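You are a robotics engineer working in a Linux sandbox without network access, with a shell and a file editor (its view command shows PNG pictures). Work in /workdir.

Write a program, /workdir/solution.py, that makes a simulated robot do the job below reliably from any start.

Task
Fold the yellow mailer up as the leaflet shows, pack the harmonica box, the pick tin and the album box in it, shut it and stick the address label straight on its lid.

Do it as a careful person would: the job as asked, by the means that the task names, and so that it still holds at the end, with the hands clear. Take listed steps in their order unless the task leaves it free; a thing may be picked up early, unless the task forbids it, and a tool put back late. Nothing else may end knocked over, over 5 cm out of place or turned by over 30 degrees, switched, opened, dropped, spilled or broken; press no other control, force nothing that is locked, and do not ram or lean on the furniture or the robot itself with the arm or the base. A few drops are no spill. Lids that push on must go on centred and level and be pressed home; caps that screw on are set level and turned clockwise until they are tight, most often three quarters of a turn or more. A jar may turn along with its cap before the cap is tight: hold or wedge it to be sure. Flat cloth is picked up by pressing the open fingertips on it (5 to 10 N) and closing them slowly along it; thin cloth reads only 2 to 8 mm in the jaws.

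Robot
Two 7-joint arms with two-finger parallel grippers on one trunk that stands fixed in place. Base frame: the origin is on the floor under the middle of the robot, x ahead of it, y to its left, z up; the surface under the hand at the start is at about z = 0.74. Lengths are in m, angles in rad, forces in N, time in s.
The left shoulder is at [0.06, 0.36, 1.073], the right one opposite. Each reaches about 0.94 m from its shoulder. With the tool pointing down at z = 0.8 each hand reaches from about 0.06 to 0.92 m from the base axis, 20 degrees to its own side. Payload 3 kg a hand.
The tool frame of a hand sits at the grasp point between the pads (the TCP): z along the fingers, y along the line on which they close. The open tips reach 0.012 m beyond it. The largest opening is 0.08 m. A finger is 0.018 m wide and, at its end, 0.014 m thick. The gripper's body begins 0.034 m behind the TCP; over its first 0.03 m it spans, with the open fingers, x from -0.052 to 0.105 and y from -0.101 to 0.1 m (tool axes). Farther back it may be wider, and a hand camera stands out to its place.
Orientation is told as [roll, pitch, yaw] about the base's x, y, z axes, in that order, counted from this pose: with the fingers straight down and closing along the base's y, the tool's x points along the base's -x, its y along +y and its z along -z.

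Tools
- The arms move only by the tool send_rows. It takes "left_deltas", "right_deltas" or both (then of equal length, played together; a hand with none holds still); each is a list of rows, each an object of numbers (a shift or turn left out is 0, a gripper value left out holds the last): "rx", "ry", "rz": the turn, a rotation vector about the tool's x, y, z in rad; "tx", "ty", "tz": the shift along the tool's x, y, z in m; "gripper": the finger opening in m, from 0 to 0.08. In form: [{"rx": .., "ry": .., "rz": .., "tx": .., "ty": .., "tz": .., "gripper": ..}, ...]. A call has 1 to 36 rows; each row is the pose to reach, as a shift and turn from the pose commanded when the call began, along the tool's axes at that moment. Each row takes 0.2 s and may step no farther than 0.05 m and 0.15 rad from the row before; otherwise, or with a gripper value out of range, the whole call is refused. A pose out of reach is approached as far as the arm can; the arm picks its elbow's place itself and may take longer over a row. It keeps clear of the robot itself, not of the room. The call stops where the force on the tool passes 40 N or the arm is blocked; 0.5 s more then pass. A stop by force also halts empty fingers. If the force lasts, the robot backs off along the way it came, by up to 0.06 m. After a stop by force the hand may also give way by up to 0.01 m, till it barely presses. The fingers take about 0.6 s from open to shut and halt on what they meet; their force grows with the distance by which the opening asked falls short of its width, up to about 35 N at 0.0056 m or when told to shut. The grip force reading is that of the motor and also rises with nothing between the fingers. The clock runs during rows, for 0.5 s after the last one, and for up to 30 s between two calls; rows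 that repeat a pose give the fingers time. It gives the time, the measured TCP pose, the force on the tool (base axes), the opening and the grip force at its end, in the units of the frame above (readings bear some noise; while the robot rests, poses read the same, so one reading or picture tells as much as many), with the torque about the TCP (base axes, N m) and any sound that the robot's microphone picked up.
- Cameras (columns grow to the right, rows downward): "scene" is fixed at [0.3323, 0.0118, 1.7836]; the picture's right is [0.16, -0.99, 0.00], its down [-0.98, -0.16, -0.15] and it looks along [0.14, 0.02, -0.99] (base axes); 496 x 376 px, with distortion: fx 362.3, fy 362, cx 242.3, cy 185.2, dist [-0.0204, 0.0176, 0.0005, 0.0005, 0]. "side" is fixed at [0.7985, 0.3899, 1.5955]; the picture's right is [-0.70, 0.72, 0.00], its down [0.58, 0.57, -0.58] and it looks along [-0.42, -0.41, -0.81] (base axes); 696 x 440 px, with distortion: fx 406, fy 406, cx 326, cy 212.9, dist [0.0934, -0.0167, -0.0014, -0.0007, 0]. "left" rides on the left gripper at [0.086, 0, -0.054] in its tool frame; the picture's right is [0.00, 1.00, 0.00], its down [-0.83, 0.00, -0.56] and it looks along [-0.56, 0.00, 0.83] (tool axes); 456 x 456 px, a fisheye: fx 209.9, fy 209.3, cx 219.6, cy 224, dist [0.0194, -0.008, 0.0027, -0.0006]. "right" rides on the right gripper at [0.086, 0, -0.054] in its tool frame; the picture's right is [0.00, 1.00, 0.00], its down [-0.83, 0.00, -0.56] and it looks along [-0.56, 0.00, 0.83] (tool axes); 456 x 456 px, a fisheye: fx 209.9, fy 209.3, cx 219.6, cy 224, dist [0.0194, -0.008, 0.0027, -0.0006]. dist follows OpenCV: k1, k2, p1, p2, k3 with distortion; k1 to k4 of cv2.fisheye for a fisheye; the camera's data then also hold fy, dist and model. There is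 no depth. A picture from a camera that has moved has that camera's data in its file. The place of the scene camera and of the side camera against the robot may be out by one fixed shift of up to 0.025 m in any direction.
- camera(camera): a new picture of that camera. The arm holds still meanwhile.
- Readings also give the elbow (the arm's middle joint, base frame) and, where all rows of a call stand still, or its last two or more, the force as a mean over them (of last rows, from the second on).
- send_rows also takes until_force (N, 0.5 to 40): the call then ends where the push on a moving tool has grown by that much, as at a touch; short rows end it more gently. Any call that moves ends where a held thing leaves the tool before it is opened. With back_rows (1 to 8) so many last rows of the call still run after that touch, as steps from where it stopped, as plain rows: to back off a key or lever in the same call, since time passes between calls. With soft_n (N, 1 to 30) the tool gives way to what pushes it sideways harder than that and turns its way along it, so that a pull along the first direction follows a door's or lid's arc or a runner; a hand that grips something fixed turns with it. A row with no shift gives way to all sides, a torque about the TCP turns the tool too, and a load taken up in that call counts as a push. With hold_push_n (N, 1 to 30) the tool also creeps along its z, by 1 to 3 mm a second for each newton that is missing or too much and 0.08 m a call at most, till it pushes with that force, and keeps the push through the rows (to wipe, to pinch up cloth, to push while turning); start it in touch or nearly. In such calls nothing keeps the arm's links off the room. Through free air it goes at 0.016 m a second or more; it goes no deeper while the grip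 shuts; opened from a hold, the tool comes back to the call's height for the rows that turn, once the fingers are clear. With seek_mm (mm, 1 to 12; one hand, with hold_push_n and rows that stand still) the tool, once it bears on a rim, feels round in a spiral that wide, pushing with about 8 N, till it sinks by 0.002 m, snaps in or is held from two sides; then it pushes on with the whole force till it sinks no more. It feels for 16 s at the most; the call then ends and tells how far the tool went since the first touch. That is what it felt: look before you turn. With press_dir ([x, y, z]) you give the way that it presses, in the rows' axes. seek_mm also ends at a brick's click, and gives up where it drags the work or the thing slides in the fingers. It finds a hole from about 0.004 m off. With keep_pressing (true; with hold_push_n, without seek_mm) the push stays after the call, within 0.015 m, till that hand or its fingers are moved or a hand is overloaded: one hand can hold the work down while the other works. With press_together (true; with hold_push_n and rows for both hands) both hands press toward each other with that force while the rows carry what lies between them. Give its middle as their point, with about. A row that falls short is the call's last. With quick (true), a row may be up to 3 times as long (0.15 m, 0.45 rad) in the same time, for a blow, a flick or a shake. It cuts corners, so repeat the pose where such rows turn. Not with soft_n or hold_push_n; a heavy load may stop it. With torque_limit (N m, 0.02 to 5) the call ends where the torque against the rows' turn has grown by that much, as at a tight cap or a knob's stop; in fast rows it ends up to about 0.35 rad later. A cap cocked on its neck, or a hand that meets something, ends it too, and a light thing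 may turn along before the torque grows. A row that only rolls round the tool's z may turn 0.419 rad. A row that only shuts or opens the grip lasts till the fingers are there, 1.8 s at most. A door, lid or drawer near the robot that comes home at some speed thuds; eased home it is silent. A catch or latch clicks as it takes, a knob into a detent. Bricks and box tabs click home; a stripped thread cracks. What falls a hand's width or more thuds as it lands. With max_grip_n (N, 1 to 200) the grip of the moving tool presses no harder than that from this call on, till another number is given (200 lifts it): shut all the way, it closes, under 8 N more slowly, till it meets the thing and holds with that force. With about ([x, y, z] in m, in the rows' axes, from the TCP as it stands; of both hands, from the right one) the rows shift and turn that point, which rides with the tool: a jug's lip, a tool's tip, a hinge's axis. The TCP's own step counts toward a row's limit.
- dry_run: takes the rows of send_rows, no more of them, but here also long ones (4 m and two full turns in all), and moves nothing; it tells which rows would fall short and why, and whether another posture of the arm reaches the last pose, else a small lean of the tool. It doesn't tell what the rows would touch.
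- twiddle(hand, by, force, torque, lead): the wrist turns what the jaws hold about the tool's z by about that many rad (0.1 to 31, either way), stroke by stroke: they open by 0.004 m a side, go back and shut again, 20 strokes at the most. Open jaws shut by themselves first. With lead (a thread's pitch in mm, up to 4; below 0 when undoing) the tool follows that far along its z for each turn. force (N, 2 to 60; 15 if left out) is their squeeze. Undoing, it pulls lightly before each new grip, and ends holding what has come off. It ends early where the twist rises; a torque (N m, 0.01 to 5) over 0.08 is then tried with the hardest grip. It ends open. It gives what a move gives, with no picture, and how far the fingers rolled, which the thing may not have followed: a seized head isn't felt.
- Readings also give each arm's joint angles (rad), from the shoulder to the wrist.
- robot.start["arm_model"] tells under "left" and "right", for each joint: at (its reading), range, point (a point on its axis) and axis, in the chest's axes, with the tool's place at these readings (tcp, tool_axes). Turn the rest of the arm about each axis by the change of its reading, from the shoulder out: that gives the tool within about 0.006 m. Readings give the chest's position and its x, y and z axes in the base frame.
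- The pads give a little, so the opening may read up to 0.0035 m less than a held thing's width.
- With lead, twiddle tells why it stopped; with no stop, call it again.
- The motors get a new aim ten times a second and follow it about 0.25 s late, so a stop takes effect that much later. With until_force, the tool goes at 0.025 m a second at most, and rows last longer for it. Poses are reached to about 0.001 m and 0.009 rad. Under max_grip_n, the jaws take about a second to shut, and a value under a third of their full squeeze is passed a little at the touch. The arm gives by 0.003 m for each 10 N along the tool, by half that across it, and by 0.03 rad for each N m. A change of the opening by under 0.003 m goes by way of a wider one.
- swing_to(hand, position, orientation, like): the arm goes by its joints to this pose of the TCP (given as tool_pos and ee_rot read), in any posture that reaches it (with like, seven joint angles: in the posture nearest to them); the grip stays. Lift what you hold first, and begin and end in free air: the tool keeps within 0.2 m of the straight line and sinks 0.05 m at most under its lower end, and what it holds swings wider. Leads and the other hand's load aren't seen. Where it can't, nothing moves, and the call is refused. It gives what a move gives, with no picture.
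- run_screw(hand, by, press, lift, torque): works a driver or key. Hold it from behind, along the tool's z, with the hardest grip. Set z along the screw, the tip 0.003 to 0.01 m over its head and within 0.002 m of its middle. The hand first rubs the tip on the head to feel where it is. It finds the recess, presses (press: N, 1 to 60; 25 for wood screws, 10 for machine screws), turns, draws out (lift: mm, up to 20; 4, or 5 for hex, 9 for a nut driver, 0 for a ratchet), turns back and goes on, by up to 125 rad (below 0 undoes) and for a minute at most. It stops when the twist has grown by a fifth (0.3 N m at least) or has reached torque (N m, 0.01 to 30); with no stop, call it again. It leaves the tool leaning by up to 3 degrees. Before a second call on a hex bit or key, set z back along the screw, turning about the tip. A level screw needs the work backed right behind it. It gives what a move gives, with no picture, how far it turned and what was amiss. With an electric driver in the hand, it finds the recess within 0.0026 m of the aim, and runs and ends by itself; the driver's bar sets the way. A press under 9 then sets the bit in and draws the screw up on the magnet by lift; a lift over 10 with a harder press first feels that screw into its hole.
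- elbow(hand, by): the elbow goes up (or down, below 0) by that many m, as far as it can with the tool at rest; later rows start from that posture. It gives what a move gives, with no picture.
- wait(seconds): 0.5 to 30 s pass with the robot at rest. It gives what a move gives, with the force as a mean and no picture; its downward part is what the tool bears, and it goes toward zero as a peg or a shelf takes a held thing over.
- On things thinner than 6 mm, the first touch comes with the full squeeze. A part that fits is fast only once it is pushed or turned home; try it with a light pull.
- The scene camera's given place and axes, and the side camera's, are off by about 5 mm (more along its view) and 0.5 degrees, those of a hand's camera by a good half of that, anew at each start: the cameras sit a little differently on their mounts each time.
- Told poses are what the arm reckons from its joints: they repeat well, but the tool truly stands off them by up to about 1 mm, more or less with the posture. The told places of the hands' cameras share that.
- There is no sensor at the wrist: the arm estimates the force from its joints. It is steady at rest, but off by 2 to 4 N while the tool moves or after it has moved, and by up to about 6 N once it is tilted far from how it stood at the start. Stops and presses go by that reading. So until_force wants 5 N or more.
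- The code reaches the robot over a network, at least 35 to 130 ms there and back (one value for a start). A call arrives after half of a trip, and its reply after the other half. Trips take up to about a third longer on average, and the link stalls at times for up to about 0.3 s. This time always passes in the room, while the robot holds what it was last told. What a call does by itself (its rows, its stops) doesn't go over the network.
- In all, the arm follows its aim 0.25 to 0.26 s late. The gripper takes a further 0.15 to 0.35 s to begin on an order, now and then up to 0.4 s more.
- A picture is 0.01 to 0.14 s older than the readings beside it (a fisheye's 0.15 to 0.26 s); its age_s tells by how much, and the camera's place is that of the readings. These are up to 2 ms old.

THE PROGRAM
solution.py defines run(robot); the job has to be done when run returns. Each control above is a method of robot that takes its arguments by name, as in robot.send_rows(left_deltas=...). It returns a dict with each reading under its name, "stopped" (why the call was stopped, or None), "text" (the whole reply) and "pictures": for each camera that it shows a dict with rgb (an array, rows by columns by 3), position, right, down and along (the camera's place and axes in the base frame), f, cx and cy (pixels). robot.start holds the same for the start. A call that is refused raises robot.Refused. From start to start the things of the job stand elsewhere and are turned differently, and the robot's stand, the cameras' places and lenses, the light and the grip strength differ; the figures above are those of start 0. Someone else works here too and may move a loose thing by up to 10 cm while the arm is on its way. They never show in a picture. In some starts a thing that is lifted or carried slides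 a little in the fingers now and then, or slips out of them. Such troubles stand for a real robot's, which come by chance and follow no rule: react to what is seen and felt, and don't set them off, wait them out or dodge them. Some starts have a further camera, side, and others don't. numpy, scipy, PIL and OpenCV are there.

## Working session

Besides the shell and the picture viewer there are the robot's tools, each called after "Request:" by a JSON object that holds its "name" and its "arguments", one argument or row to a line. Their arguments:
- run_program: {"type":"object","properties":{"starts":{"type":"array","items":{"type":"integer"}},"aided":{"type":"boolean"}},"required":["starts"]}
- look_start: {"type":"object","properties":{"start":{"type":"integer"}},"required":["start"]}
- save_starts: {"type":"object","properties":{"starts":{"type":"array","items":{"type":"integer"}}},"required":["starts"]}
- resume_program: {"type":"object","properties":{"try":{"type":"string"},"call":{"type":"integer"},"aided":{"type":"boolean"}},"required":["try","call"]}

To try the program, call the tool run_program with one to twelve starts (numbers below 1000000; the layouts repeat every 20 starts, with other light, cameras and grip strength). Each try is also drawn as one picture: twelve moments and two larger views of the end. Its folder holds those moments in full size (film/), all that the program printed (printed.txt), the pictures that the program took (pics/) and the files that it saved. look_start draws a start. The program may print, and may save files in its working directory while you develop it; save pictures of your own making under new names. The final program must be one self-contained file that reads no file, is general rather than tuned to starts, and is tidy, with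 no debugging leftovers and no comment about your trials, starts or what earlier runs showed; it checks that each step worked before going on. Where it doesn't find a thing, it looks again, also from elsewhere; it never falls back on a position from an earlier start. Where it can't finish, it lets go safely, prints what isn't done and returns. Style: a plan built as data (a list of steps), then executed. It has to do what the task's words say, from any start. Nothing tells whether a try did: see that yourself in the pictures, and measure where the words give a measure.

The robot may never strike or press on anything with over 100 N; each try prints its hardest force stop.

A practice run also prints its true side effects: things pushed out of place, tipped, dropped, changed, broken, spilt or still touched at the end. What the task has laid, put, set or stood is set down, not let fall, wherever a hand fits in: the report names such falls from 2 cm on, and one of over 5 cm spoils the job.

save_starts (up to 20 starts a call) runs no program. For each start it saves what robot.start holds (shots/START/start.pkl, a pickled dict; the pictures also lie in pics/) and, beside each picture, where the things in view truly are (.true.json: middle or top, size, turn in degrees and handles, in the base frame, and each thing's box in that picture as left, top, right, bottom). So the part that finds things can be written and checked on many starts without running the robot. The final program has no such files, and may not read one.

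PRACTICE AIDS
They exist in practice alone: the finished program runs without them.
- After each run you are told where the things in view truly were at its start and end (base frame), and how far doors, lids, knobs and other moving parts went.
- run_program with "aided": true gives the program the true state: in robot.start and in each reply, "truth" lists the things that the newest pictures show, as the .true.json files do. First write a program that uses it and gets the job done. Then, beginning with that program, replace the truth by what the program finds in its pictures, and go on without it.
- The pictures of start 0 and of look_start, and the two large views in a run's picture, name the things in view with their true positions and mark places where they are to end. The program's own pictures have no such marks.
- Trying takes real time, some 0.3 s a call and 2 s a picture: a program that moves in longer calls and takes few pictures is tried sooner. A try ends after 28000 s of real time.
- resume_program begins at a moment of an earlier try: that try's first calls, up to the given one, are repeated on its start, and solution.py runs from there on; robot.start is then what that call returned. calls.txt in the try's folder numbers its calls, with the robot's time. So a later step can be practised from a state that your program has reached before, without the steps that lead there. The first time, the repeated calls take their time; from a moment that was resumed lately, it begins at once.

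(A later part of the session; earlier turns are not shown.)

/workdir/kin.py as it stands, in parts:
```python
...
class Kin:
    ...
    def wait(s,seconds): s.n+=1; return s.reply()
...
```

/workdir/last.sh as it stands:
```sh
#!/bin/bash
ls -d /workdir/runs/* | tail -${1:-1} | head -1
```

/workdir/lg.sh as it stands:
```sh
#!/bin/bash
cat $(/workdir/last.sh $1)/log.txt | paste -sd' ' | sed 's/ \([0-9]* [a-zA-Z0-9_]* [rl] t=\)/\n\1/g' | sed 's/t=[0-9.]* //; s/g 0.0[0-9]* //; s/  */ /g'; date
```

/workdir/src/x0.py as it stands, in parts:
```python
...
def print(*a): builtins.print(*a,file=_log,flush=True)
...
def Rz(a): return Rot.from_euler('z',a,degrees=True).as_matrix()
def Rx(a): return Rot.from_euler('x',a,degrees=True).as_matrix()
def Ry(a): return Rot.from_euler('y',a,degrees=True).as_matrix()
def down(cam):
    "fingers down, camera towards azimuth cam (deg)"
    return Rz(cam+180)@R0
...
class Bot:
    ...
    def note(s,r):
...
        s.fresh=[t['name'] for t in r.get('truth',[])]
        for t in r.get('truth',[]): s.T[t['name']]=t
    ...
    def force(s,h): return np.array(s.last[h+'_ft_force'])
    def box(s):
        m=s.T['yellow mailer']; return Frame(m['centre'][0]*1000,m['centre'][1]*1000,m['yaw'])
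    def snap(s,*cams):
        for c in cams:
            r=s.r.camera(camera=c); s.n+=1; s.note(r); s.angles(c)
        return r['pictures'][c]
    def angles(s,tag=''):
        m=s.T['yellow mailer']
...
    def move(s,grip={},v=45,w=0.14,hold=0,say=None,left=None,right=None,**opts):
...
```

```bash
cd /workdir; ./lg.sh
```

```text
 # 0 [0.559, 0.024, 0.742] 20.0 0 {}
4 press l tip [ 0.4 30.3 6.9] err [0.4 0.3 6.8] 0.3 F [-3. 3.5 16.4] g 0.07
4 press r tip [ -1.3 -143.4 0.7] err [-0.4 0.2 0.5] 0.2 F [-1.6 1. -1.7] # 5 right [0.559, 0.024, 0.741] 20.0 0 {}
6 f1 r tip [ -0.9 -136. 0.8] err [-1.5 -6.7 -4.6] 8.2 F [0.5 2. 1.9] >> ['stopped in row 8 (left hand): the force on the tool passed its limit at 40 N (the readings are from after the stop); the commanded pose is now the measured one'] L [ 1.3 -0.2 -0.7] [0.559, 0.027, 0.741] 20.0 0 1.0
7 f2 r tip [ 0.7 -126.9 6.2] err [-0.1 -1.1 0.5] 0.3 F [-0.4 -1.3 2.3] L [ 0.5 2.2 -0.6] [0.557, 0.035, 0.742] 20.0 0 0.2
8 up r tip [ 0.8 -124.5 10.4] err [ 0. -0.2 0.1] 0.3 F [-0.3 -0.3 -1.6] L [-0.1 1.6 -0.8] [0.556, 0.036, 0.742] 20.0 0 0.4
9 up r tip [ 0.5 -122.5 14.4] err [-0.4 -0.8 0.5] 0.3 F [-0.8 0.1 -2.1] L [ 0.5 2.2 -0.6] [0.556, 0.036, 0.741] 20.0 0 0.4
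10 up r tip [ 1. -116.9 17.7] err [ 0.3 -0.5 0.2] 0.4 F [-0.7 2.2 -0.7] L [ 1.4 1.2 -1.3] [0.556, 0.036, 0.741] 20.0 0 0.4
11 up r tip [ 0.4 -110.2 22.4] err [-0.4 -0.2 -0.4] 0.4 F [-1.1 2.1 -0.9] L [ 0.4 1.3 -0.9] [0.556, 0.036, 0.741] 20.0 0 0.4
12 up r tip [ 0.4 -105.4 28.6] err [-0.4 -0.3 -0.2] 0.4 F [-1. 2.8 -0.9] L [ 0.2 1.3 -1. ] [0.556, 0.036, 0.741] 20.0 0 0.4
13 up r tip [ 0.9 -100.2 34.7] err [ 0.1 -0.2 -0.1] 0.4 F [-1.6 0.7 -2.1] L [ 1.1 1.1 -1.6] [0.556, 0.036, 0.741] 20.0 0 0.4
14 push r tip [ -0. -91.8 38.1] err [ 0.1 -1. -0. ] 0.6 F [-1.9 1.9 -0.9] L [ 0.4 1.1 -1.4] [0.556, 0.036, 0.742] 20.0 0 0.3
15 back r tip [ -0.1 -146.1 38.1] err [-0. -0.4 -0. ] 0.6 F [-1.3 2. -1.2] L [ 0.7 1.4 -0.4] [0.556, 0.036, 0.741] 20.0 0 0.3 L [ 0.7 1.4 -0.4] [0.556, 0.036, 0.741] 20.0 0 0.3
17 push r tip [ -0.3 -76.3 38. ] err [-0.2 -0.5 -0.1] 0.6 F [-1.5 -0.7 -1. ] L [ 0.7 0.7 -1.8] [0.556, 0.036, 0.741] 20.0 0 0.3
18 back r tip [ -0.3 -146.3 38.3] err [-0.2 -0.5 0.2] 0.6 F [-1.8 1.6 -0.5] L [ 1.6 1.3 -0.6] [0.556, 0.036, 0.741] 20.0 0 0.3 L [ 1.6 1.3 -0.6] [0.556, 0.036, 0.741] 20.0 0 0.3
20 push r tip [ 0.3 -61.6 38.3] err [ 0.3 -0.8 0.2] 0.6 F [-1.4 1.1 -1.8] L [ 0.3 0.5 -0.4] [0.556, 0.036, 0.741] 20.0 0 0.3
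21 back r tip [ -0.1 -146.2 38. ] err [-0.1 -0.5 -0.1] 0.6 F [-1.5 0.6 -0.3] L [ 0.3 1.8 -0.5] [0.556, 0.036, 0.741] 20.0 0 0.3 L [ 0.3 1.8 -0.5] [0.556, 0.036, 0.741] 20.0 0 0.3
23 push r tip [ -0.4 -46.6 38.1] err [-0.3 -0.9 -0. ] 0.6 F [-1.3 0.3 -1. ] L [ 0. 1.3 -0.5] [0.556, 0.036, 0.741] 20.0 0 0.3
24 back r tip [ 0.3 -146.8 38. ] err [ 0.4 -1.1 -0.1] 0.6 F [-2.9 1.9 -1.2] L [ 1.5 0.8 -0.6] [0.557, 0.036, 0.741] 20.0 0 0.3 L [ 1.5 0.8 -0.6] [0.557, 0.036, 0.741] 20.0 0 0.3
26 push r tip [ 0.1 -31.5 38.2] err [ 0.2 -0.7 0.1] 0.6 F [-2.2 0.1 -0.9] L [ 1.1 2.2 -1.2] [0.557, 0.036, 0.741] 20.0 0 0.3
27 back r tip [ -0.1 -146.9 37.9] err [-0.1 -1.1 -0.2] 0.6 F [-0.3 0. 0. ] L [ 0.9 1. -0.9] [0.557, 0.036, 0.741] 20.0 0 0.3 L [ 0.9 1. -0.9] [0.557, 0.036, 0.741] 20.0 0 0.3 # 29 side [0.557, 0.036, 0.741] 20.0 0 {} # 30 right [0.557, 0.036, 0.741] 20.0 0 {}
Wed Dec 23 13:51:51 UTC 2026
```

```bash
cd /workdir; cat src/x0.py > solution.py; cat >> solution.py <<'E'
def run(robot):
    b=Bot(robot); B=b.F=b.box(); b.angles()
    L=down(90)
    H=Rx(-25)@down(90)
    def K(psi,phi,al): return Rz(psi)@Rx(al)@Ry(phi)@L
    f1=(8.5,-25,12); f2=(8.5,25,12)
    def fw(): return b.T['yellow mailer front wall']['now']
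    def rep(): print('     L',B.R.T@b.force('left'), b.T['yellow mailer']['centre'],b.T['yellow mailer']['yaw'],b.T['yellow mailer']['tilt'],fw())
    b.move(left=B((0,30,150),H),right=B((0,-200,200),down(100)),grip={'left':70,'right':40})
    for k in range(3):
        B=b.F=b.box()
        b.move(left=B((0,30,18),H),right=B((0,-150,60),L))
        b.move(right=B((-25,-133,6),K(-5,0,0),f1))
        b.move(right=B((-25,-133,0.2),K(-5,0,0),f1),left=B((0,30,3.5),H),v=2,say='press')
        b.snap('right')
        b.move(right=[B((-25,-122,0.2),K(-5,0,0),f1),B((-25,-119.5,9.5),K(-5,9,0),f1)],v=2,say='f1'); rep()
        b.move(right=B((25,-117,1.7),K(3,9,0),f2),v=2,w=0.05,say='f2'); rep()
        if fw()>2: break
    else: return
    for y,z,al in ((-115,8,10),(-111,14,25),(-106,20,40),(-100,26,45),(-95,32,45),(-90,38,45)):
        b.move(right=B((25,y,z),K(3,9,al),f2),v=3,say='up'); rep()
    if fw()<5: return
    B=b.F=b.box()
    L2=Rx(50)@L
    for y in (-85,-70,-55,-40,-25):
        b.move(right=B((0,y,45),L2,at=(9,0,12)),say='push',v=10,hold=2); rep()
        b.move(right=B((0,-140,45),L2,at=(9,0,12)),v=20,hold=2); rep()
        b.note(robot.wait(seconds=5)); rep()
        b.move(right=[B((0,-140,20),L2,at=(9,0,12)),B((0,-105,20),L2,at=(9,0,12))],v=20)
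    b.snap('side','right')
E
```

```text
(no output)
```

Request:
{"name": "run_program", "arguments": {
  "starts": [14],
  "aided": true
}}

```text
start 14: the program ran to its end; ended at 74 s after 35 calls; force stops 0; side effects: order box is still touched; picture: runs/012_start14/film.png
truly, at the start (base frame, m): yellow mailer middle [0.559, 0.024, 0.742], turned 20.0 degrees; harmonica box middle [0.431, -0.228, 0.75], turned -3.0 degrees; yellow mailer inside top [0.558, 0.028, 0.743], turned 20.0 degrees; pick tin middle [0.763, -0.146, 0.748], turned -1.0 degrees; album box middle [0.612, -0.251, 0.748], turned 49.0 degrees; address label middle [0.699, 0.291, 0.815], turned -79.0 degrees; yellow mailer right lid wing middle [0.596, 0.23, 0.742], turned to -0.0 degrees (shut 90.0, open 0.0); label feeder middle [0.738, 0.298, 0.777], turned -79.0 degrees; yellow mailer right back ear middle [0.633, 0.146, 0.742], turned to -0.0 degrees (shut 90.0, open 0.0); yellow mailer lid middle [0.498, 0.196, 0.742], turned to -0.0 degrees (shut 90.0, open 0.0); yellow mailer tuck flap middle [0.469, 0.277, 0.741], turned to 0.0 degrees (shut 90.0, open 0.0); yellow mailer back wall middle [0.528, 0.111, 0.742], turned to -0.0 degrees (shut 90.0, open 0.0); yellow mailer right outer wall middle [0.676, 0.065, 0.742], turned to 0.0 degrees (shut 90.0, open 0.0); yellow mailer right wall top middle [0.712, 0.078, 0.742], turned to -0.0 degrees (shut 90.0, open 0.0); yellow mailer left lid wing middle [0.401, 0.161, 0.742], turned to -0.0 degrees (shut 90.0, open 0.0); yellow mailer right inner wall middle [0.749, 0.091, 0.742], turned to -0.0 degrees (shut 90.0, open 0.0)
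truly, at the end (base frame, m): yellow mailer middle [0.557, 0.033, 0.741], turned 21.0 degrees; harmonica box middle [0.431, -0.228, 0.75], turned -3.0 degrees; yellow mailer inside top [0.555, 0.037, 0.743], turned 21.0 degrees; pick tin middle [0.763, -0.146, 0.748], turned -1.0 degrees; album box middle [0.612, -0.251, 0.748], turned 49.0 degrees; address label middle [0.699, 0.291, 0.815], turned -79.0 degrees; yellow mailer front wall middle [0.582, -0.034, 0.773], turned to 64.3 degrees (shut 90.0, open 0.0); yellow mailer back wall middle [0.524, 0.119, 0.741], turned to 0.0 degrees (shut 90.0, open 0.0); yellow mailer right front ear middle [0.685, 0.005, 0.772], turned to 0.0 degrees (shut 90.0, open 0.0); yellow mailer left front ear middle [0.479, -0.073, 0.772], turned to 0.0 degrees (shut 90.0, open 0.0); yellow mailer left outer wall middle [0.441, -0.011, 0.742], turned to 0.4 degrees (shut 90.0, open 0.0); yellow mailer right outer wall middle [0.673, 0.077, 0.742], turned to 0.3 degrees (shut 90.0, open 0.0); yellow mailer left back ear middle [0.422, 0.078, 0.742], turned to 0.0 degrees (shut 90.0, open 0.0); yellow mailer right back ear middle [0.628, 0.157, 0.742], turned to 0.0 degrees (shut 90.0, open 0.0); yellow mailer lid middle [0.492, 0.203, 0.741], turned to -0.0 degrees (shut 90.0, open 0.0); yellow mailer left wall top middle [0.405, -0.025, 0.742], turned to -0.0 degrees (shut 90.0, open 0.0)
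truly, parts that move: yellow mailer right lid wing turns from 90 (shut) to 0 (open) degrees: -0 at the start, -0 to -0 on the way, -0 at the end; yellow mailer right back ear turns from 90 (shut) to 0 (open) degrees: -0 at the start, -0 to -0 on the way, 0 at the end; yellow mailer lid turns from 90 (shut) to 0 (open) degrees: -0 at the start, -0 to -0 on the way, -0 at the end; yellow mailer tuck flap turns from 90 (shut) to 0 (open) degrees: 0 at the start, 0 to 0 on the way, 0 at the end; yellow mailer back wall turns from 90 (shut) to 0 (open) degrees: -0 at the start, -0 to 6.7 on the way, 0 at the end; yellow mailer right outer wall turns from 90 (shut) to 0 (open) degrees: 0 at the start, 0 to 0.8 on the way, 0.3 at the end; yellow mailer right wall top turns from 90 (shut) to 0 (open) degrees: -0 at the start, -0 to -0 on the way, -0 at the end; yellow mailer left lid wing turns from 90 (shut) to 0 (open) degrees: -0 at the start, -0 to -0 on the way, -0 at the end
```

```bash
cd /workdir; ./lg.sh
```

```text
 # 0 [0.559, 0.024, 0.742] 20.0 0 {}
4 press l tip [-0.1 29.8 7. ] err [-0.1 -0.1 3.4] 0.3 F [-1.5 2.7 7.3] g 0.07
4 press r tip [ -0.7 -143.6 0.7] err [0.1 0. 0.5] 0.2 F [-2.8 1.4 -1.1] # 5 right [0.559, 0.024, 0.741] 20.0 0 {}
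6 f1 r tip [ -1.3 -133.9 5.8] err [-0.2 -3.8 0.3] 0.2 F [-1.6 -8.4 1.3] L [-0. 4.6 5.8] [0.559, 0.027, 0.742] 19.0 1 6.4
7 f2 r tip [ 1.8 -130. 6. ] err [ 0.9 -3.2 0.4] 0.4 F [ 0.5 -7. -1.4] L [-0.7 4.8 6.5] [0.558, 0.03, 0.742] 20.0 1 6.9
8 up r tip [ 1.6 -127.3 10.8] err [ 0.8 -1.9 0.5] 0.1 F [ 0.7 -3.4 -1.2] L [-1.8 7.9 9.2] [0.557, 0.031, 0.743] 20.0 1 9.8
9 up r tip [ 1.6 -123.6 13.6] err [ 0.7 -2. -0.3] 0.6 F [-0.2 -6.7 -2. ] L [-1.7 7.3 9.5] [0.557, 0.032, 0.743] 20.0 2 12.6
10 up r tip [ 1.8 -119.1 18. ] err [ 1. -2.8 0.5] 0.4 F [-1.8 -5.5 -2.8] L [-2.3 9.2 10. ] [0.557, 0.033, 0.744] 20.0 2 16.5
11 up r tip [ 1.6 -111.7 23. ] err [ 0.8 -1.6 0.3] 0.4 F [-1.6 -5. -2. ] L [-0.7 6.9 9.3] [0.557, 0.033, 0.743] 21.0 2 24.6
12 up r tip [ 1.8 -106.8 29. ] err [ 1. -1.7 0.3] 0.3 F [-0.4 -5.2 -1.8] L [-1.2 6.9 9.1] [0.557, 0.033, 0.743] 21.0 2 30.9
13 up r tip [ 1.2 -100.7 35.2] err [ 0.4 -0.7 0.5] 0.1 F [-0.7 -2.3 0. ] L [-0.8 6.2 8.2] [0.557, 0.033, 0.743] 21.0 2 39.1
14 push r tip [ -0.2 -91. 38.1] err [-0.2 -0.2 -0. ] 0.2 F [-2.6 -0.7 -2.2] L [0.1 6.6 9.2] [0.557, 0.033, 0.744] 21.0 3 51.0 L [1.4 4.1 7.2] [0.557, 0.033, 0.741] 21.0 0 23.4 L [1.4 4.1 7.2] [0.557, 0.032, 0.741] 21.0 0 23.4
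17 push r tip [ -0.1 -78.1 37. ] err [-0.2 -2.3 -1.1] 0.2 F [-2.7 -5.1 -4.8] L [ 0.1 5.2 12.8] [0.557, 0.033, 0.748] 21.0 7 56.3 L [1.7 2.9 6.8] [0.557, 0.032, 0.741] 21.0 0 25.8 L [1.7 2.9 6.8] [0.557, 0.032, 0.741] 21.0 0 25.8
20 push r tip [ 0.2 -62. 37.8] err [ 0.2 -1.2 -0.3] 0.2 F [ 0.7 -4.9 -3.9] L [-0.6 4.3 10.3] [0.557, 0.033, 0.745] 21.0 3 89.4 L [0.6 3.2 8. ] [0.557, 0.033, 0.741] 21.0 0 43.4 L [0.6 3.2 8. ] [0.557, 0.033, 0.741] 21.0 0 43.4
23 push r tip [ 0.3 -47.8 37.6] err [ 0.3 -2. -0.5] 0.2 F [ 1.3 -2.7 -2.2] L [-0.1 3.5 6.7] [0.557, 0.033, 0.742] 21.0 0 110.7 L [-0.1 3.5 7.5] [0.557, 0.033, 0.741] 21.0 0 54.9 L [-0.1 3.5 7.5] [0.557, 0.033, 0.741] 21.0 0 54.9
26 push r tip [ 0.2 -32. 37.7] err [ 0.1 -1.2 -0.4] 0.1 F [-1.5 -4.9 -1. ] L [0.1 4.7 7.7] [0.557, 0.033, 0.741] 21.0 0 126.7 L [0.1 4.4 8. ] [0.557, 0.033, 0.741] 21.0 0 64.3 L [0.1 4.4 8. ] [0.557, 0.033, 0.741] 21.0 0 64.3 # 29 side [0.557, 0.033, 0.741] 21.0 0 {'fw': 64.3, 'low': 0.4} # 30 right [0.557, 0.033, 0.741] 21.0 0 {'fw': 64.3, 'low': 0.4}
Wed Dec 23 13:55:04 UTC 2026
```

```bash
cd /workdir && cat src/x0.py && ls
```

```text
import numpy as np, cv2, pickle, json, time
from scipy.spatial.transform import Rotation as Rot
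np.set_printoptions(precision=1,suppress=True,linewidth=200)
_log=open('log.txt','w')
import builtins
def print(*a): builtins.print(*a,file=_log,flush=True)
R0=np.diag([-1.,1,-1]); HANDS=('left','right')
def rot_of(rpy): return Rot.from_euler('xyz',rpy).as_matrix()@R0
def Rz(a): return Rot.from_euler('z',a,degrees=True).as_matrix()
def Rx(a): return Rot.from_euler('x',a,degrees=True).as_matrix()
def Ry(a): return Rot.from_euler('y',a,degrees=True).as_matrix()
def down(cam):
    "fingers down, camera towards azimuth cam (deg)"
    return Rz(cam+180)@R0
class Frame:
    def __init__(s,x,y,yaw,z=740.): s.o=np.array([x,y,z],float); s.R=Rz(yaw); s.yaw=yaw
    def __call__(s,p,R,at=(0,0,12)):
        "world pose (mm) with tool point `at` placed at p"
        R=s.R@R; return s.o+s.R@np.array(p,float)-R@np.array(at,float),R
    def inv(s,pose,at=(0,0,12)): return s.R.T@(pose[0]+pose[1]@np.array(at,float)-s.o)
W=Frame(0,0,0)
class Bot:
    def __init__(s,robot):
        s.r=robot; s.last=robot.start; s.T={}; s.log=[]; s.n=0; s.F=W
        s.note(robot.start)
        if 'left_tool_pos' not in s.last: s.last=robot.wait(seconds=0.5)
        s.cmd={h:s.pose(h) for h in HANDS}
    def note(s,r):
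        open('replies.jsonl','a').write(json.dumps({k:v for k,v in r.items() if k not in ('pictures','text','arm_model')},default=str)+'\n')
        s.fresh=[t['name'] for t in r.get('truth',[])]
        for t in r.get('truth',[]): s.T[t['name']]=t
    def pose(s,h): return np.array(s.last[h+'_tool_pos'])*1000,rot_of(s.last[h+'_ee_rot'])
    def force(s,h): return np.array(s.last[h+'_ft_force'])
    def box(s):
        m=s.T['yellow mailer']; return Frame(m['centre'][0]*1000,m['centre'][1]*1000,m['yaw'])
    def snap(s,*cams):
        for c in cams:
            r=s.r.camera(camera=c); s.n+=1; s.note(r); s.angles(c)
        return r['pictures'][c]
    def angles(s,tag=''):
        m=s.T['yellow mailer']
        print('  #',s.n,tag,m['centre'],m['yaw'],m['tilt'],{''.join(w[0] for w in n.split()[2:]):s.T[n]['now'] for n in sorted(s.fresh) if abs(s.T[n].get('now',0))>0.35})
    def move(s,grip={},v=45,w=0.14,hold=0,say=None,left=None,right=None,**opts):
        T={h:(t if isinstance(t,list) else [t]) for h,t in (('left',left),('right',right)) if t is not None}
        for h in grip: T.setdefault(h,[s.cmd[h]])
        K=max(map(len,T.values())); path={h:[] for h in T}; cur={h:s.cmd[h] for h in T}
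        for k in range(K):
            nxt={h:T[h][min(k,len(T[h])-1)] for h in T}
            rv={h:Rot.from_matrix(cur[h][1].T@nxt[h][1]).as_rotvec() for h in T}
            n=max(1,*[int(np.ceil(max(np.linalg.norm(nxt[h][0]-cur[h][0])/v,np.linalg.norm(rv[h])/w))) for h in T])
            for h in T:
                for i in range(1,n+1): path[h].append((cur[h][0]+(nxt[h][0]-cur[h][0])*i/n,cur[h][1]@Rot.from_rotvec(rv[h]*i/n).as_matrix()))
            cur=nxt
        for h in T: path[h]+=[path[h][-1]]*hold
        N=len(path[h])
        for i in range(0,N,36):
            a={}
            for h in T:
                p0,Q=s.cmd[h]; rows=[]
                for p,R in path[h][i:i+36]:
                    row=dict(zip(('tx','ty','tz','rx','ry','rz'),map(float,np.r_[Q.T@(p-p0)/1000,Rot.from_matrix(Q.T@R).as_rotvec()])))
                    if h in grip: row['gripper']=grip[h]/1000
                    rows.append(row)
                a[h+'_deltas']=rows
            s.last=s.r.send_rows(**a,**opts); s.n+=1; s.note(s.last)
            for h in T: s.cmd[h]=path[h][i:i+36][-1]
            extra=[l for l in s.last['text'].split('\n') if not l.startswith(('left_','right_','time_s','chest','left joints','right joints','stops so far'))]
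            if say or extra:
                for h in T:
                    p,R=s.pose(h)
                    print(s.n,say,h[0],'t=%.1f'%s.last['time_s'],'tip',s.F.inv((p,R)),'err',s.F.R.T@(p-s.cmd[h][0]),np.degrees(Rot.from_matrix(R@s.cmd[h][1].T).magnitude()).round(1),'F',s.F.R.T@s.force(h),'g',s.last[h+'_gripper_width'])
                if extra: print('   >>',str(extra)[:260] if 'as much as was asked' not in str(extra) else 'touch')
            if s.last['stopped'] or 'hold_push_n' in opts or 'out of reach' in s.last['text']:
                for h in T: s.cmd[h]=s.pose(h)
            if s.last['stopped']: break
        return s.last
arm.py
camt.py
kin.py
last.sh
lg.sh
mont.py
pics
runs
shots
solution.py
src
start0
tools_truth.py
v
```

```bash
cd /workdir && tail -n 60 solution.py && cat arm.py kin.py camt.py mont.py lg.sh last.sh
```

```text
        for k in range(K):
            nxt={h:T[h][min(k,len(T[h])-1)] for h in T}
            rv={h:Rot.from_matrix(cur[h][1].T@nxt[h][1]).as_rotvec() for h in T}
            n=max(1,*[int(np.ceil(max(np.linalg.norm(nxt[h][0]-cur[h][0])/v,np.linalg.norm(rv[h])/w))) for h in T])
            for h in T:
                for i in range(1,n+1): path[h].append((cur[h][0]+(nxt[h][0]-cur[h][0])*i/n,cur[h][1]@Rot.from_rotvec(rv[h]*i/n).as_matrix()))
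            cur=nxt
        for h in T: path[h]+=[path[h][-1]]*hold
        N=len(path[h])
        for i in range(0,N,36):
            a={}
            for h in T:
                p0,Q=s.cmd[h]; rows=[]
                for p,R in path[h][i:i+36]:
                    row=dict(zip(('tx','ty','tz','rx','ry','rz'),map(float,np.r_[Q.T@(p-p0)/1000,Rot.from_matrix(Q.T@R).as_rotvec()])))
                    if h in grip: row['gripper']=grip[h]/1000
                    rows.append(row)
                a[h+'_deltas']=rows
            s.last=s.r.send_rows(**a,**opts); s.n+=1; s.note(s.last)
            for h in T: s.cmd[h]=path[h][i:i+36][-1]
            extra=[l for l in s.last['text'].split('\n') if not l.startswith(('left_','right_','time_s','chest','left joints','right joints','stops so far'))]
            if say or extra:
                for h in T:
                    p,R=s.pose(h)
                    print(s.n,say,h[0],'t=%.1f'%s.last['time_s'],'tip',s.F.inv((p,R)),'err',s.F.R.T@(p-s.cmd[h][0]),np.degrees(Rot.from_matrix(R@s.cmd[h][1].T).magnitude()).round(1),'F',s.F.R.T@s.force(h),'g',s.last[h+'_gripper_width'])
                if extra: print('   >>',str(extra)[:260] if 'as much as was asked' not in str(extra) else 'touch')
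            if s.last['stopped'] or 'hold_push_n' in opts or 'out of reach' in s.last['text']:
                for h in T: s.cmd[h]=s.pose(h)
            if s.last['stopped']: break
        return s.last
def run(robot):
    b=Bot(robot); B=b.F=b.box(); b.angles()
    L=down(90)
    H=Rx(-25)@down(90)
    def K(psi,phi,al): return Rz(psi)@Rx(al)@Ry(phi)@L
    f1=(8.5,-25,12); f2=(8.5,25,12)
    def fw(): return b.T['yellow mailer front wall']['now']
    def rep(): print('     L',B.R.T@b.force('left'), b.T['yellow mailer']['centre'],b.T['yellow mailer']['yaw'],b.T['yellow mailer']['tilt'],fw())
    b.move(left=B((0,30,150),H),right=B((0,-200,200),down(100)),grip={'left':70,'right':40})
    for k in range(3):
        B=b.F=b.box()
        b.move(left=B((0,30,18),H),right=B((0,-150,60),L))
        b.move(right=B((-25,-133,6),K(-5,0,0),f1))
        b.move(right=B((-25,-133,0.2),K(-5,0,0),f1),left=B((0,30,3.5),H),v=2,say='press')
        b.snap('right')
        b.move(right=[B((-25,-122,0.2),K(-5,0,0),f1),B((-25,-119.5,9.5),K(-5,9,0),f1)],v=2,say='f1'); rep()
        b.move(right=B((25,-117,1.7),K(3,9,0),f2),v=2,w=0.05,say='f2'); rep()
        if fw()>2: break
    else: return
    for y,z,al in ((-115,8,10),(-111,14,25),(-106,20,40),(-100,26,45),(-95,32,45),(-90,38,45)):
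        b.move(right=B((25,y,z),K(3,9,al),f2),v=3,say='up'); rep()
    if fw()<5: return
    B=b.F=b.box()
    L2=Rx(50)@L
    for y in (-85,-70,-55,-40,-25):
        b.move(right=B((0,y,45),L2,at=(9,0,12)),say='push',v=10,hold=2); rep()
        b.move(right=B((0,-140,45),L2,at=(9,0,12)),v=20,hold=2); rep()
        b.note(robot.wait(seconds=5)); rep()
        b.move(right=[B((0,-140,20),L2,at=(9,0,12)),B((0,-105,20),L2,at=(9,0,12))],v=20)
    b.snap('side','right')
"Franka model (mm). Left arm is the mirror image of the right, with equal joint readings."
import numpy as np
from scipy.spatial.transform import Rotation as Rot
LO=np.array([-2.862,-1.728,-2.862,0.105,-2.862,-0.576,-3.648]); HI=np.array([2.862,1.728,2.862,3.037,2.862,3.124,2.077])
MIR=np.diag([1.,-1,1])
DH=[(0,0,0),(0,0,-1),(0,316,1),(82.5,0,1),(-82.5,384,-1),(0,0,1),(88,0,1)]
SG=np.array([1,1,1,-1,1,-1,1.]); OF=np.array([0,0,0,0,0,np.pi,np.pi/4])
def frames(q):
    t=SG*q+OF; p=np.array([60,-360,1073.]); R=np.eye(3); F=[]
    for (a,d,al),x in zip(DH,t):
        p=p+R[:,0]*a
        if al: R=R@np.array([[1,0,0],[0,0,-al],[0,al,0]])
        p=p+R[:,2]*d; c,s=np.cos(x),np.sin(x); R=R@np.array([[c,-s,0],[s,c,0],[0,0,1]]); F.append((p,R))
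    c,s=np.cos(.75*np.pi),np.sin(.75*np.pi)
    F.append((p+R[:,2]*207,R@np.array([[c,-s,0],[s,c,0],[0,0,1]])))
    return F
def mirror(h,p,R): return (p,R) if h=='right' else (MIR@p,MIR@R@MIR)
def fk(h,q): return mirror(h,*frames(q)[-1])
REST=np.array([0.1,-0.2,0.1,2.35,0,1.0,-0.785])
def ik(h,q,p,R,it=30,pull=0.0):
    p,R=mirror(h,p,R); q=np.array(q,float)
    for _ in range(it):
        F=frames(q); e=np.r_[(p-F[-1][0])/1000,Rot.from_matrix(R@F[-1][1].T).as_rotvec()*0.3]
        if np.abs(e).max()<2e-5 and _>0: break
        J=np.array([np.r_[np.cross(f[1][:,2],F[-1][0]-f[0])/1000,f[1][:,2]*0.3]*g for f,g in zip(F,SG)]).T
        w=np.ones(7)
        for k in range(2):
            Ji=w[:,None]*J.T@np.linalg.inv(J*w@J.T+1e-5*np.eye(6)); dq=Ji@e
            if _==0: dq+=(np.eye(7)-Ji@J)@(w*pull*(REST-q)*[1,1,1,1,1,1,0])
            bad=((q+dq>HI)|(q+dq<LO))
            if not bad.any(): break
            w[bad]=1e-3
        q=np.clip(q+dq*min(1,0.2/(np.abs(dq).max()+1e-9)),LO,HI)
    return q,np.abs(e).max()*1000
def line(a,b,r0,r1,n): return [(*(np.array(a)+(np.array(b)-np.array(a))*t),r0+(r1-r0)*t) for t in np.linspace(0,1,n)]
SPH={1:line((0,0,-60),(0,0,70),60,60,3)+line((0,-60,0),(0,-200,0),60,58,4),
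 2:line((0,0,-110),(82,50,0),58,56,4),
 3:line((0,0,55),(-82,110,0),56,58,4),
 4:line((0,0,-260),(0,35,-195),56,50,3)+line((0,62,-165),(0,92,-70),36,30,5)+[(0,80,-25,45),(0,72,0,50)],
 5:line((0,0,-20),(0,0,12),48,46,2)+line((88,-30,0),(88,45,0),46,46,4)+[(45,15,8,48)],
 6:[(0,0,70,45),(0,0,90,45),(40,40,82,26),(55,55,82,22)],
 7:line((0,-80,-84),(0,80,-84),24,24,9)+line((0,-82,-54),(0,82,-54),22,22,9)+line((0,0,-25),(0,0,0),24,14,3)+[(97,0,-70,23),(65,0,-82,9),(45,0,-88,9),(-38,0,-56,19),(-38,0,-74,19),(0,0,-100,33)]}
def spheres(h,q):
    F=frames(np.array(q)); P=[];r=[];L=[]
    for k,S in SPH.items():
        S=np.array(S,float); P.append(F[k][0]+S[:,:3]@F[k][1].T); r+=list(S[:,3]); L+=[k+1]*len(S)
    P=np.vstack(P); return (P if h=='right' else P@MIR),np.array(r),np.array(L)
def gap(ql,qr):
    A,a,la=spheres('left',ql); B,b,lb=spheres('right',qr)
    D=np.linalg.norm(A[:,None]-B,axis=2)-a[:,None]-b; i,j=np.unravel_index(D.argmin(),D.shape); return round(D[i,j]),int(la[i]),int(lb[j])
def walk(h,q,p,R,n=25,pull=0.0):
    p0,R0=fk(h,q); rv=Rot.from_matrix(R0.T@R).as_rotvec()
    for t in np.linspace(0,1,n+1)[1:]: q,e=ik(h,q,p0+(p-p0)*t,R0@Rot.from_rotvec(rv*t).as_matrix(),pull=pull)
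    return q,e
"kinematics-only fake robot: python3 kin.py START [file]"
import sys,os,json,numpy as np, importlib.util
sys.path.insert(0,'/workdir')
from arm import *; import tools_truth as tt
R0=np.diag([-1.,1,-1])
class Kin:
    class Refused(Exception): pass
    def __init__(s,n):
        s.start=tt.start(n); s.truth=list(tt.truth(n).values())
        for t in tt.truth(0).values():
            if t['name'] not in [u['name'] for u in s.truth]: s.truth.append(t)
        s.start['truth']=s.truth; s.n=0; s.t=0
        s.q={h:np.array(s.start[h+'_joint angles']) for h in ('left','right')}; s.g={'left':.08,'right':.08}
        s.cmd={h:(np.array(s.start[h+'_tool_pos'])*1000,R0) for h in s.q}
    def reply(s):
        d=dict(s.start,text='time_s',time_s=s.t)
        for h in s.q:
            d[h+'_tool_pos']=list(s.cmd[h][0]/1000); d[h+'_ee_rot']=list(Rot.from_matrix(s.cmd[h][1]@R0).as_euler('xyz')); d[h+'_joint angles']=list(s.q[h]); d[h+'_gripper_width']=s.g[h]
        return d
    def send_rows(s,left_deltas=None,right_deltas=None,**k):
        s.n+=1; D={h:r for h,r in (('left',left_deltas),('right',right_deltas)) if r}; c0=dict(s.cmd); G=(999,); E=0
        for i in range(len(list(D.values())[0])):
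            for h,r in D.items():
                r=r[i]; p,R=c0[h]; s.cmd[h]=(p+R@[r.get(a,0)*1000 for a in ('tx','ty','tz')],R@Rot.from_rotvec([r.get(a,0) for a in ('rx','ry','rz')]).as_matrix())
                s.q[h],e=ik(h,s.q[h],*s.cmd[h],pull=0.0); E=max(E,e); s.g[h]=r.get('gripper',s.g[h])
            G=min(G,gap(s.q['left'],s.q['right'])+(i,)); s.t+=.2
        if G[0]<25 or E>1: print('call',s.n,'gap,linkL,linkR,row',G,'ikerr %.1f'%E,s.q['left'].round(2),s.q['right'].round(2))
        return s.reply()
    def camera(s,camera): s.n+=1; return s.reply()
    def wait(s,seconds): s.n+=1; return s.reply()
if __name__=='__main__':
    os.makedirs('/tmp/w',exist_ok=True); os.chdir('/tmp/w')
    sp=importlib.util.spec_from_file_location('sol','/workdir/solution.py'); m=importlib.util.module_from_spec(sp); sp.loader.exec_module(m); m.run(Kin(int(sys.argv[1])))
import numpy as np, cv2, json
def load(f):
    c=json.load(open(f[:-4]+'.json')); c['rgb']=cv2.imread(f)[:,:,::-1]; return c
def project(c,P):
    P=np.asarray(P,float); d=P-np.array(c['position'])
    x,y,z=d@np.array(c['right']),d@np.array(c['down']),d@np.array(c['along'])
    k=c['dist']
    if c['model']=='fisheye':
        r=np.hypot(x,y)+1e-12; t=np.arctan2(r,z); t2=t*t
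        s=t*(1+t2*(k[0]+t2*(k[1]+t2*(k[2]+t2*k[3]))))/r
        s=np.where(t<1.5,s,1e3)
        u,v=x*s,y*s
    else:
        z=np.maximum(z,1e-3); a,b=x/z,y/z; r2=np.minimum(a*a+b*b,2); s=1+r2*(k[0]+r2*(k[1]+r2*k[4]))
        u=a*s+2*k[2]*a*b+k[3]*(r2+2*a*a); v=b*s+k[2]*(r2+2*b*b)+2*k[3]*a*b
    return np.stack([c['cx']+c['f']*u,c['cy']+c['fy']*v],-1)
def rect(c,o,ex,ey,xr,yr,res):
    X,Y=np.meshgrid(np.arange(xr[0],xr[1],res),np.arange(yr[1],yr[0],-res))
    P=np.array(o)+X[...,None]*np.array(ex)+Y[...,None]*np.array(ey)
    uv=project(c,P).astype(np.float32)
    return cv2.remap(np.ascontiguousarray(c['rgb']),uv[...,0],uv[...,1],cv2.INTER_CUBIC)
def grid(im,xr,yr,res,gain=1.3,st=0.02):
    im=np.clip(im*gain,0,255).astype(np.uint8)
    for x in np.arange(-0.3,0.35,st):
        u=int(round((x-xr[0])/res))
        for y in np.arange(-0.3,0.35,st):
            v=int(round((yr[1]-y)/res)); cv2.drawMarker(im,(u,v),(255,0,255),0,4)
        cv2.putText(im,'%d'%round(x*1000),(u-12,12),0,0.35,(0,255,255))
    for y in np.arange(-0.3,0.35,st):
        v=int(round((yr[1]-y)/res)); cv2.putText(im,'%d'%round(y*1000),(2,v+4),0,0.35,(0,255,255))
    return im
import sys,cv2,numpy as np,glob,os
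def mont(files,out,cols=4,h=456,rot=False):
    ims=[]
    for f in files:
        im=cv2.imread(f)
        if rot and ('left' in f or 'right' in f): im=im[::-1,::-1].copy()
        im=cv2.resize(im,(int(im.shape[1]*h/im.shape[0]),h),interpolation=cv2.INTER_CUBIC)
        cv2.putText(im,os.path.basename(f)[:-4],(3,14),0,0.5,(0,255,255),1); ims.append(im)
    w=max(i.shape[1] for i in ims)
    ims=[np.pad(i,((0,0),(0,w-i.shape[1]),(0,0))) for i in ims]
    while len(ims)%cols: ims.append(ims[0]*0)
    cv2.imwrite(out,np.vstack([np.hstack(ims[i:i+cols]) for i in range(0,len(ims),cols)]))
if __name__=='__main__':
    mont(sys.argv[3:],'/workdir/v/m.png',int(sys.argv[1]),int(sys.argv[2]),True)
#!/bin/bash
cat $(/workdir/last.sh $1)/log.txt | paste -sd' ' | sed 's/ \([0-9]* [a-zA-Z0-9_]* [rl] t=\)/\n\1/g' | sed 's/t=[0-9.]* //; s/g 0.0[0-9]* //; s/  */ /g'; date
#!/bin/bash
ls -d /workdir/runs/* | tail -${1:-1} | head -1
```

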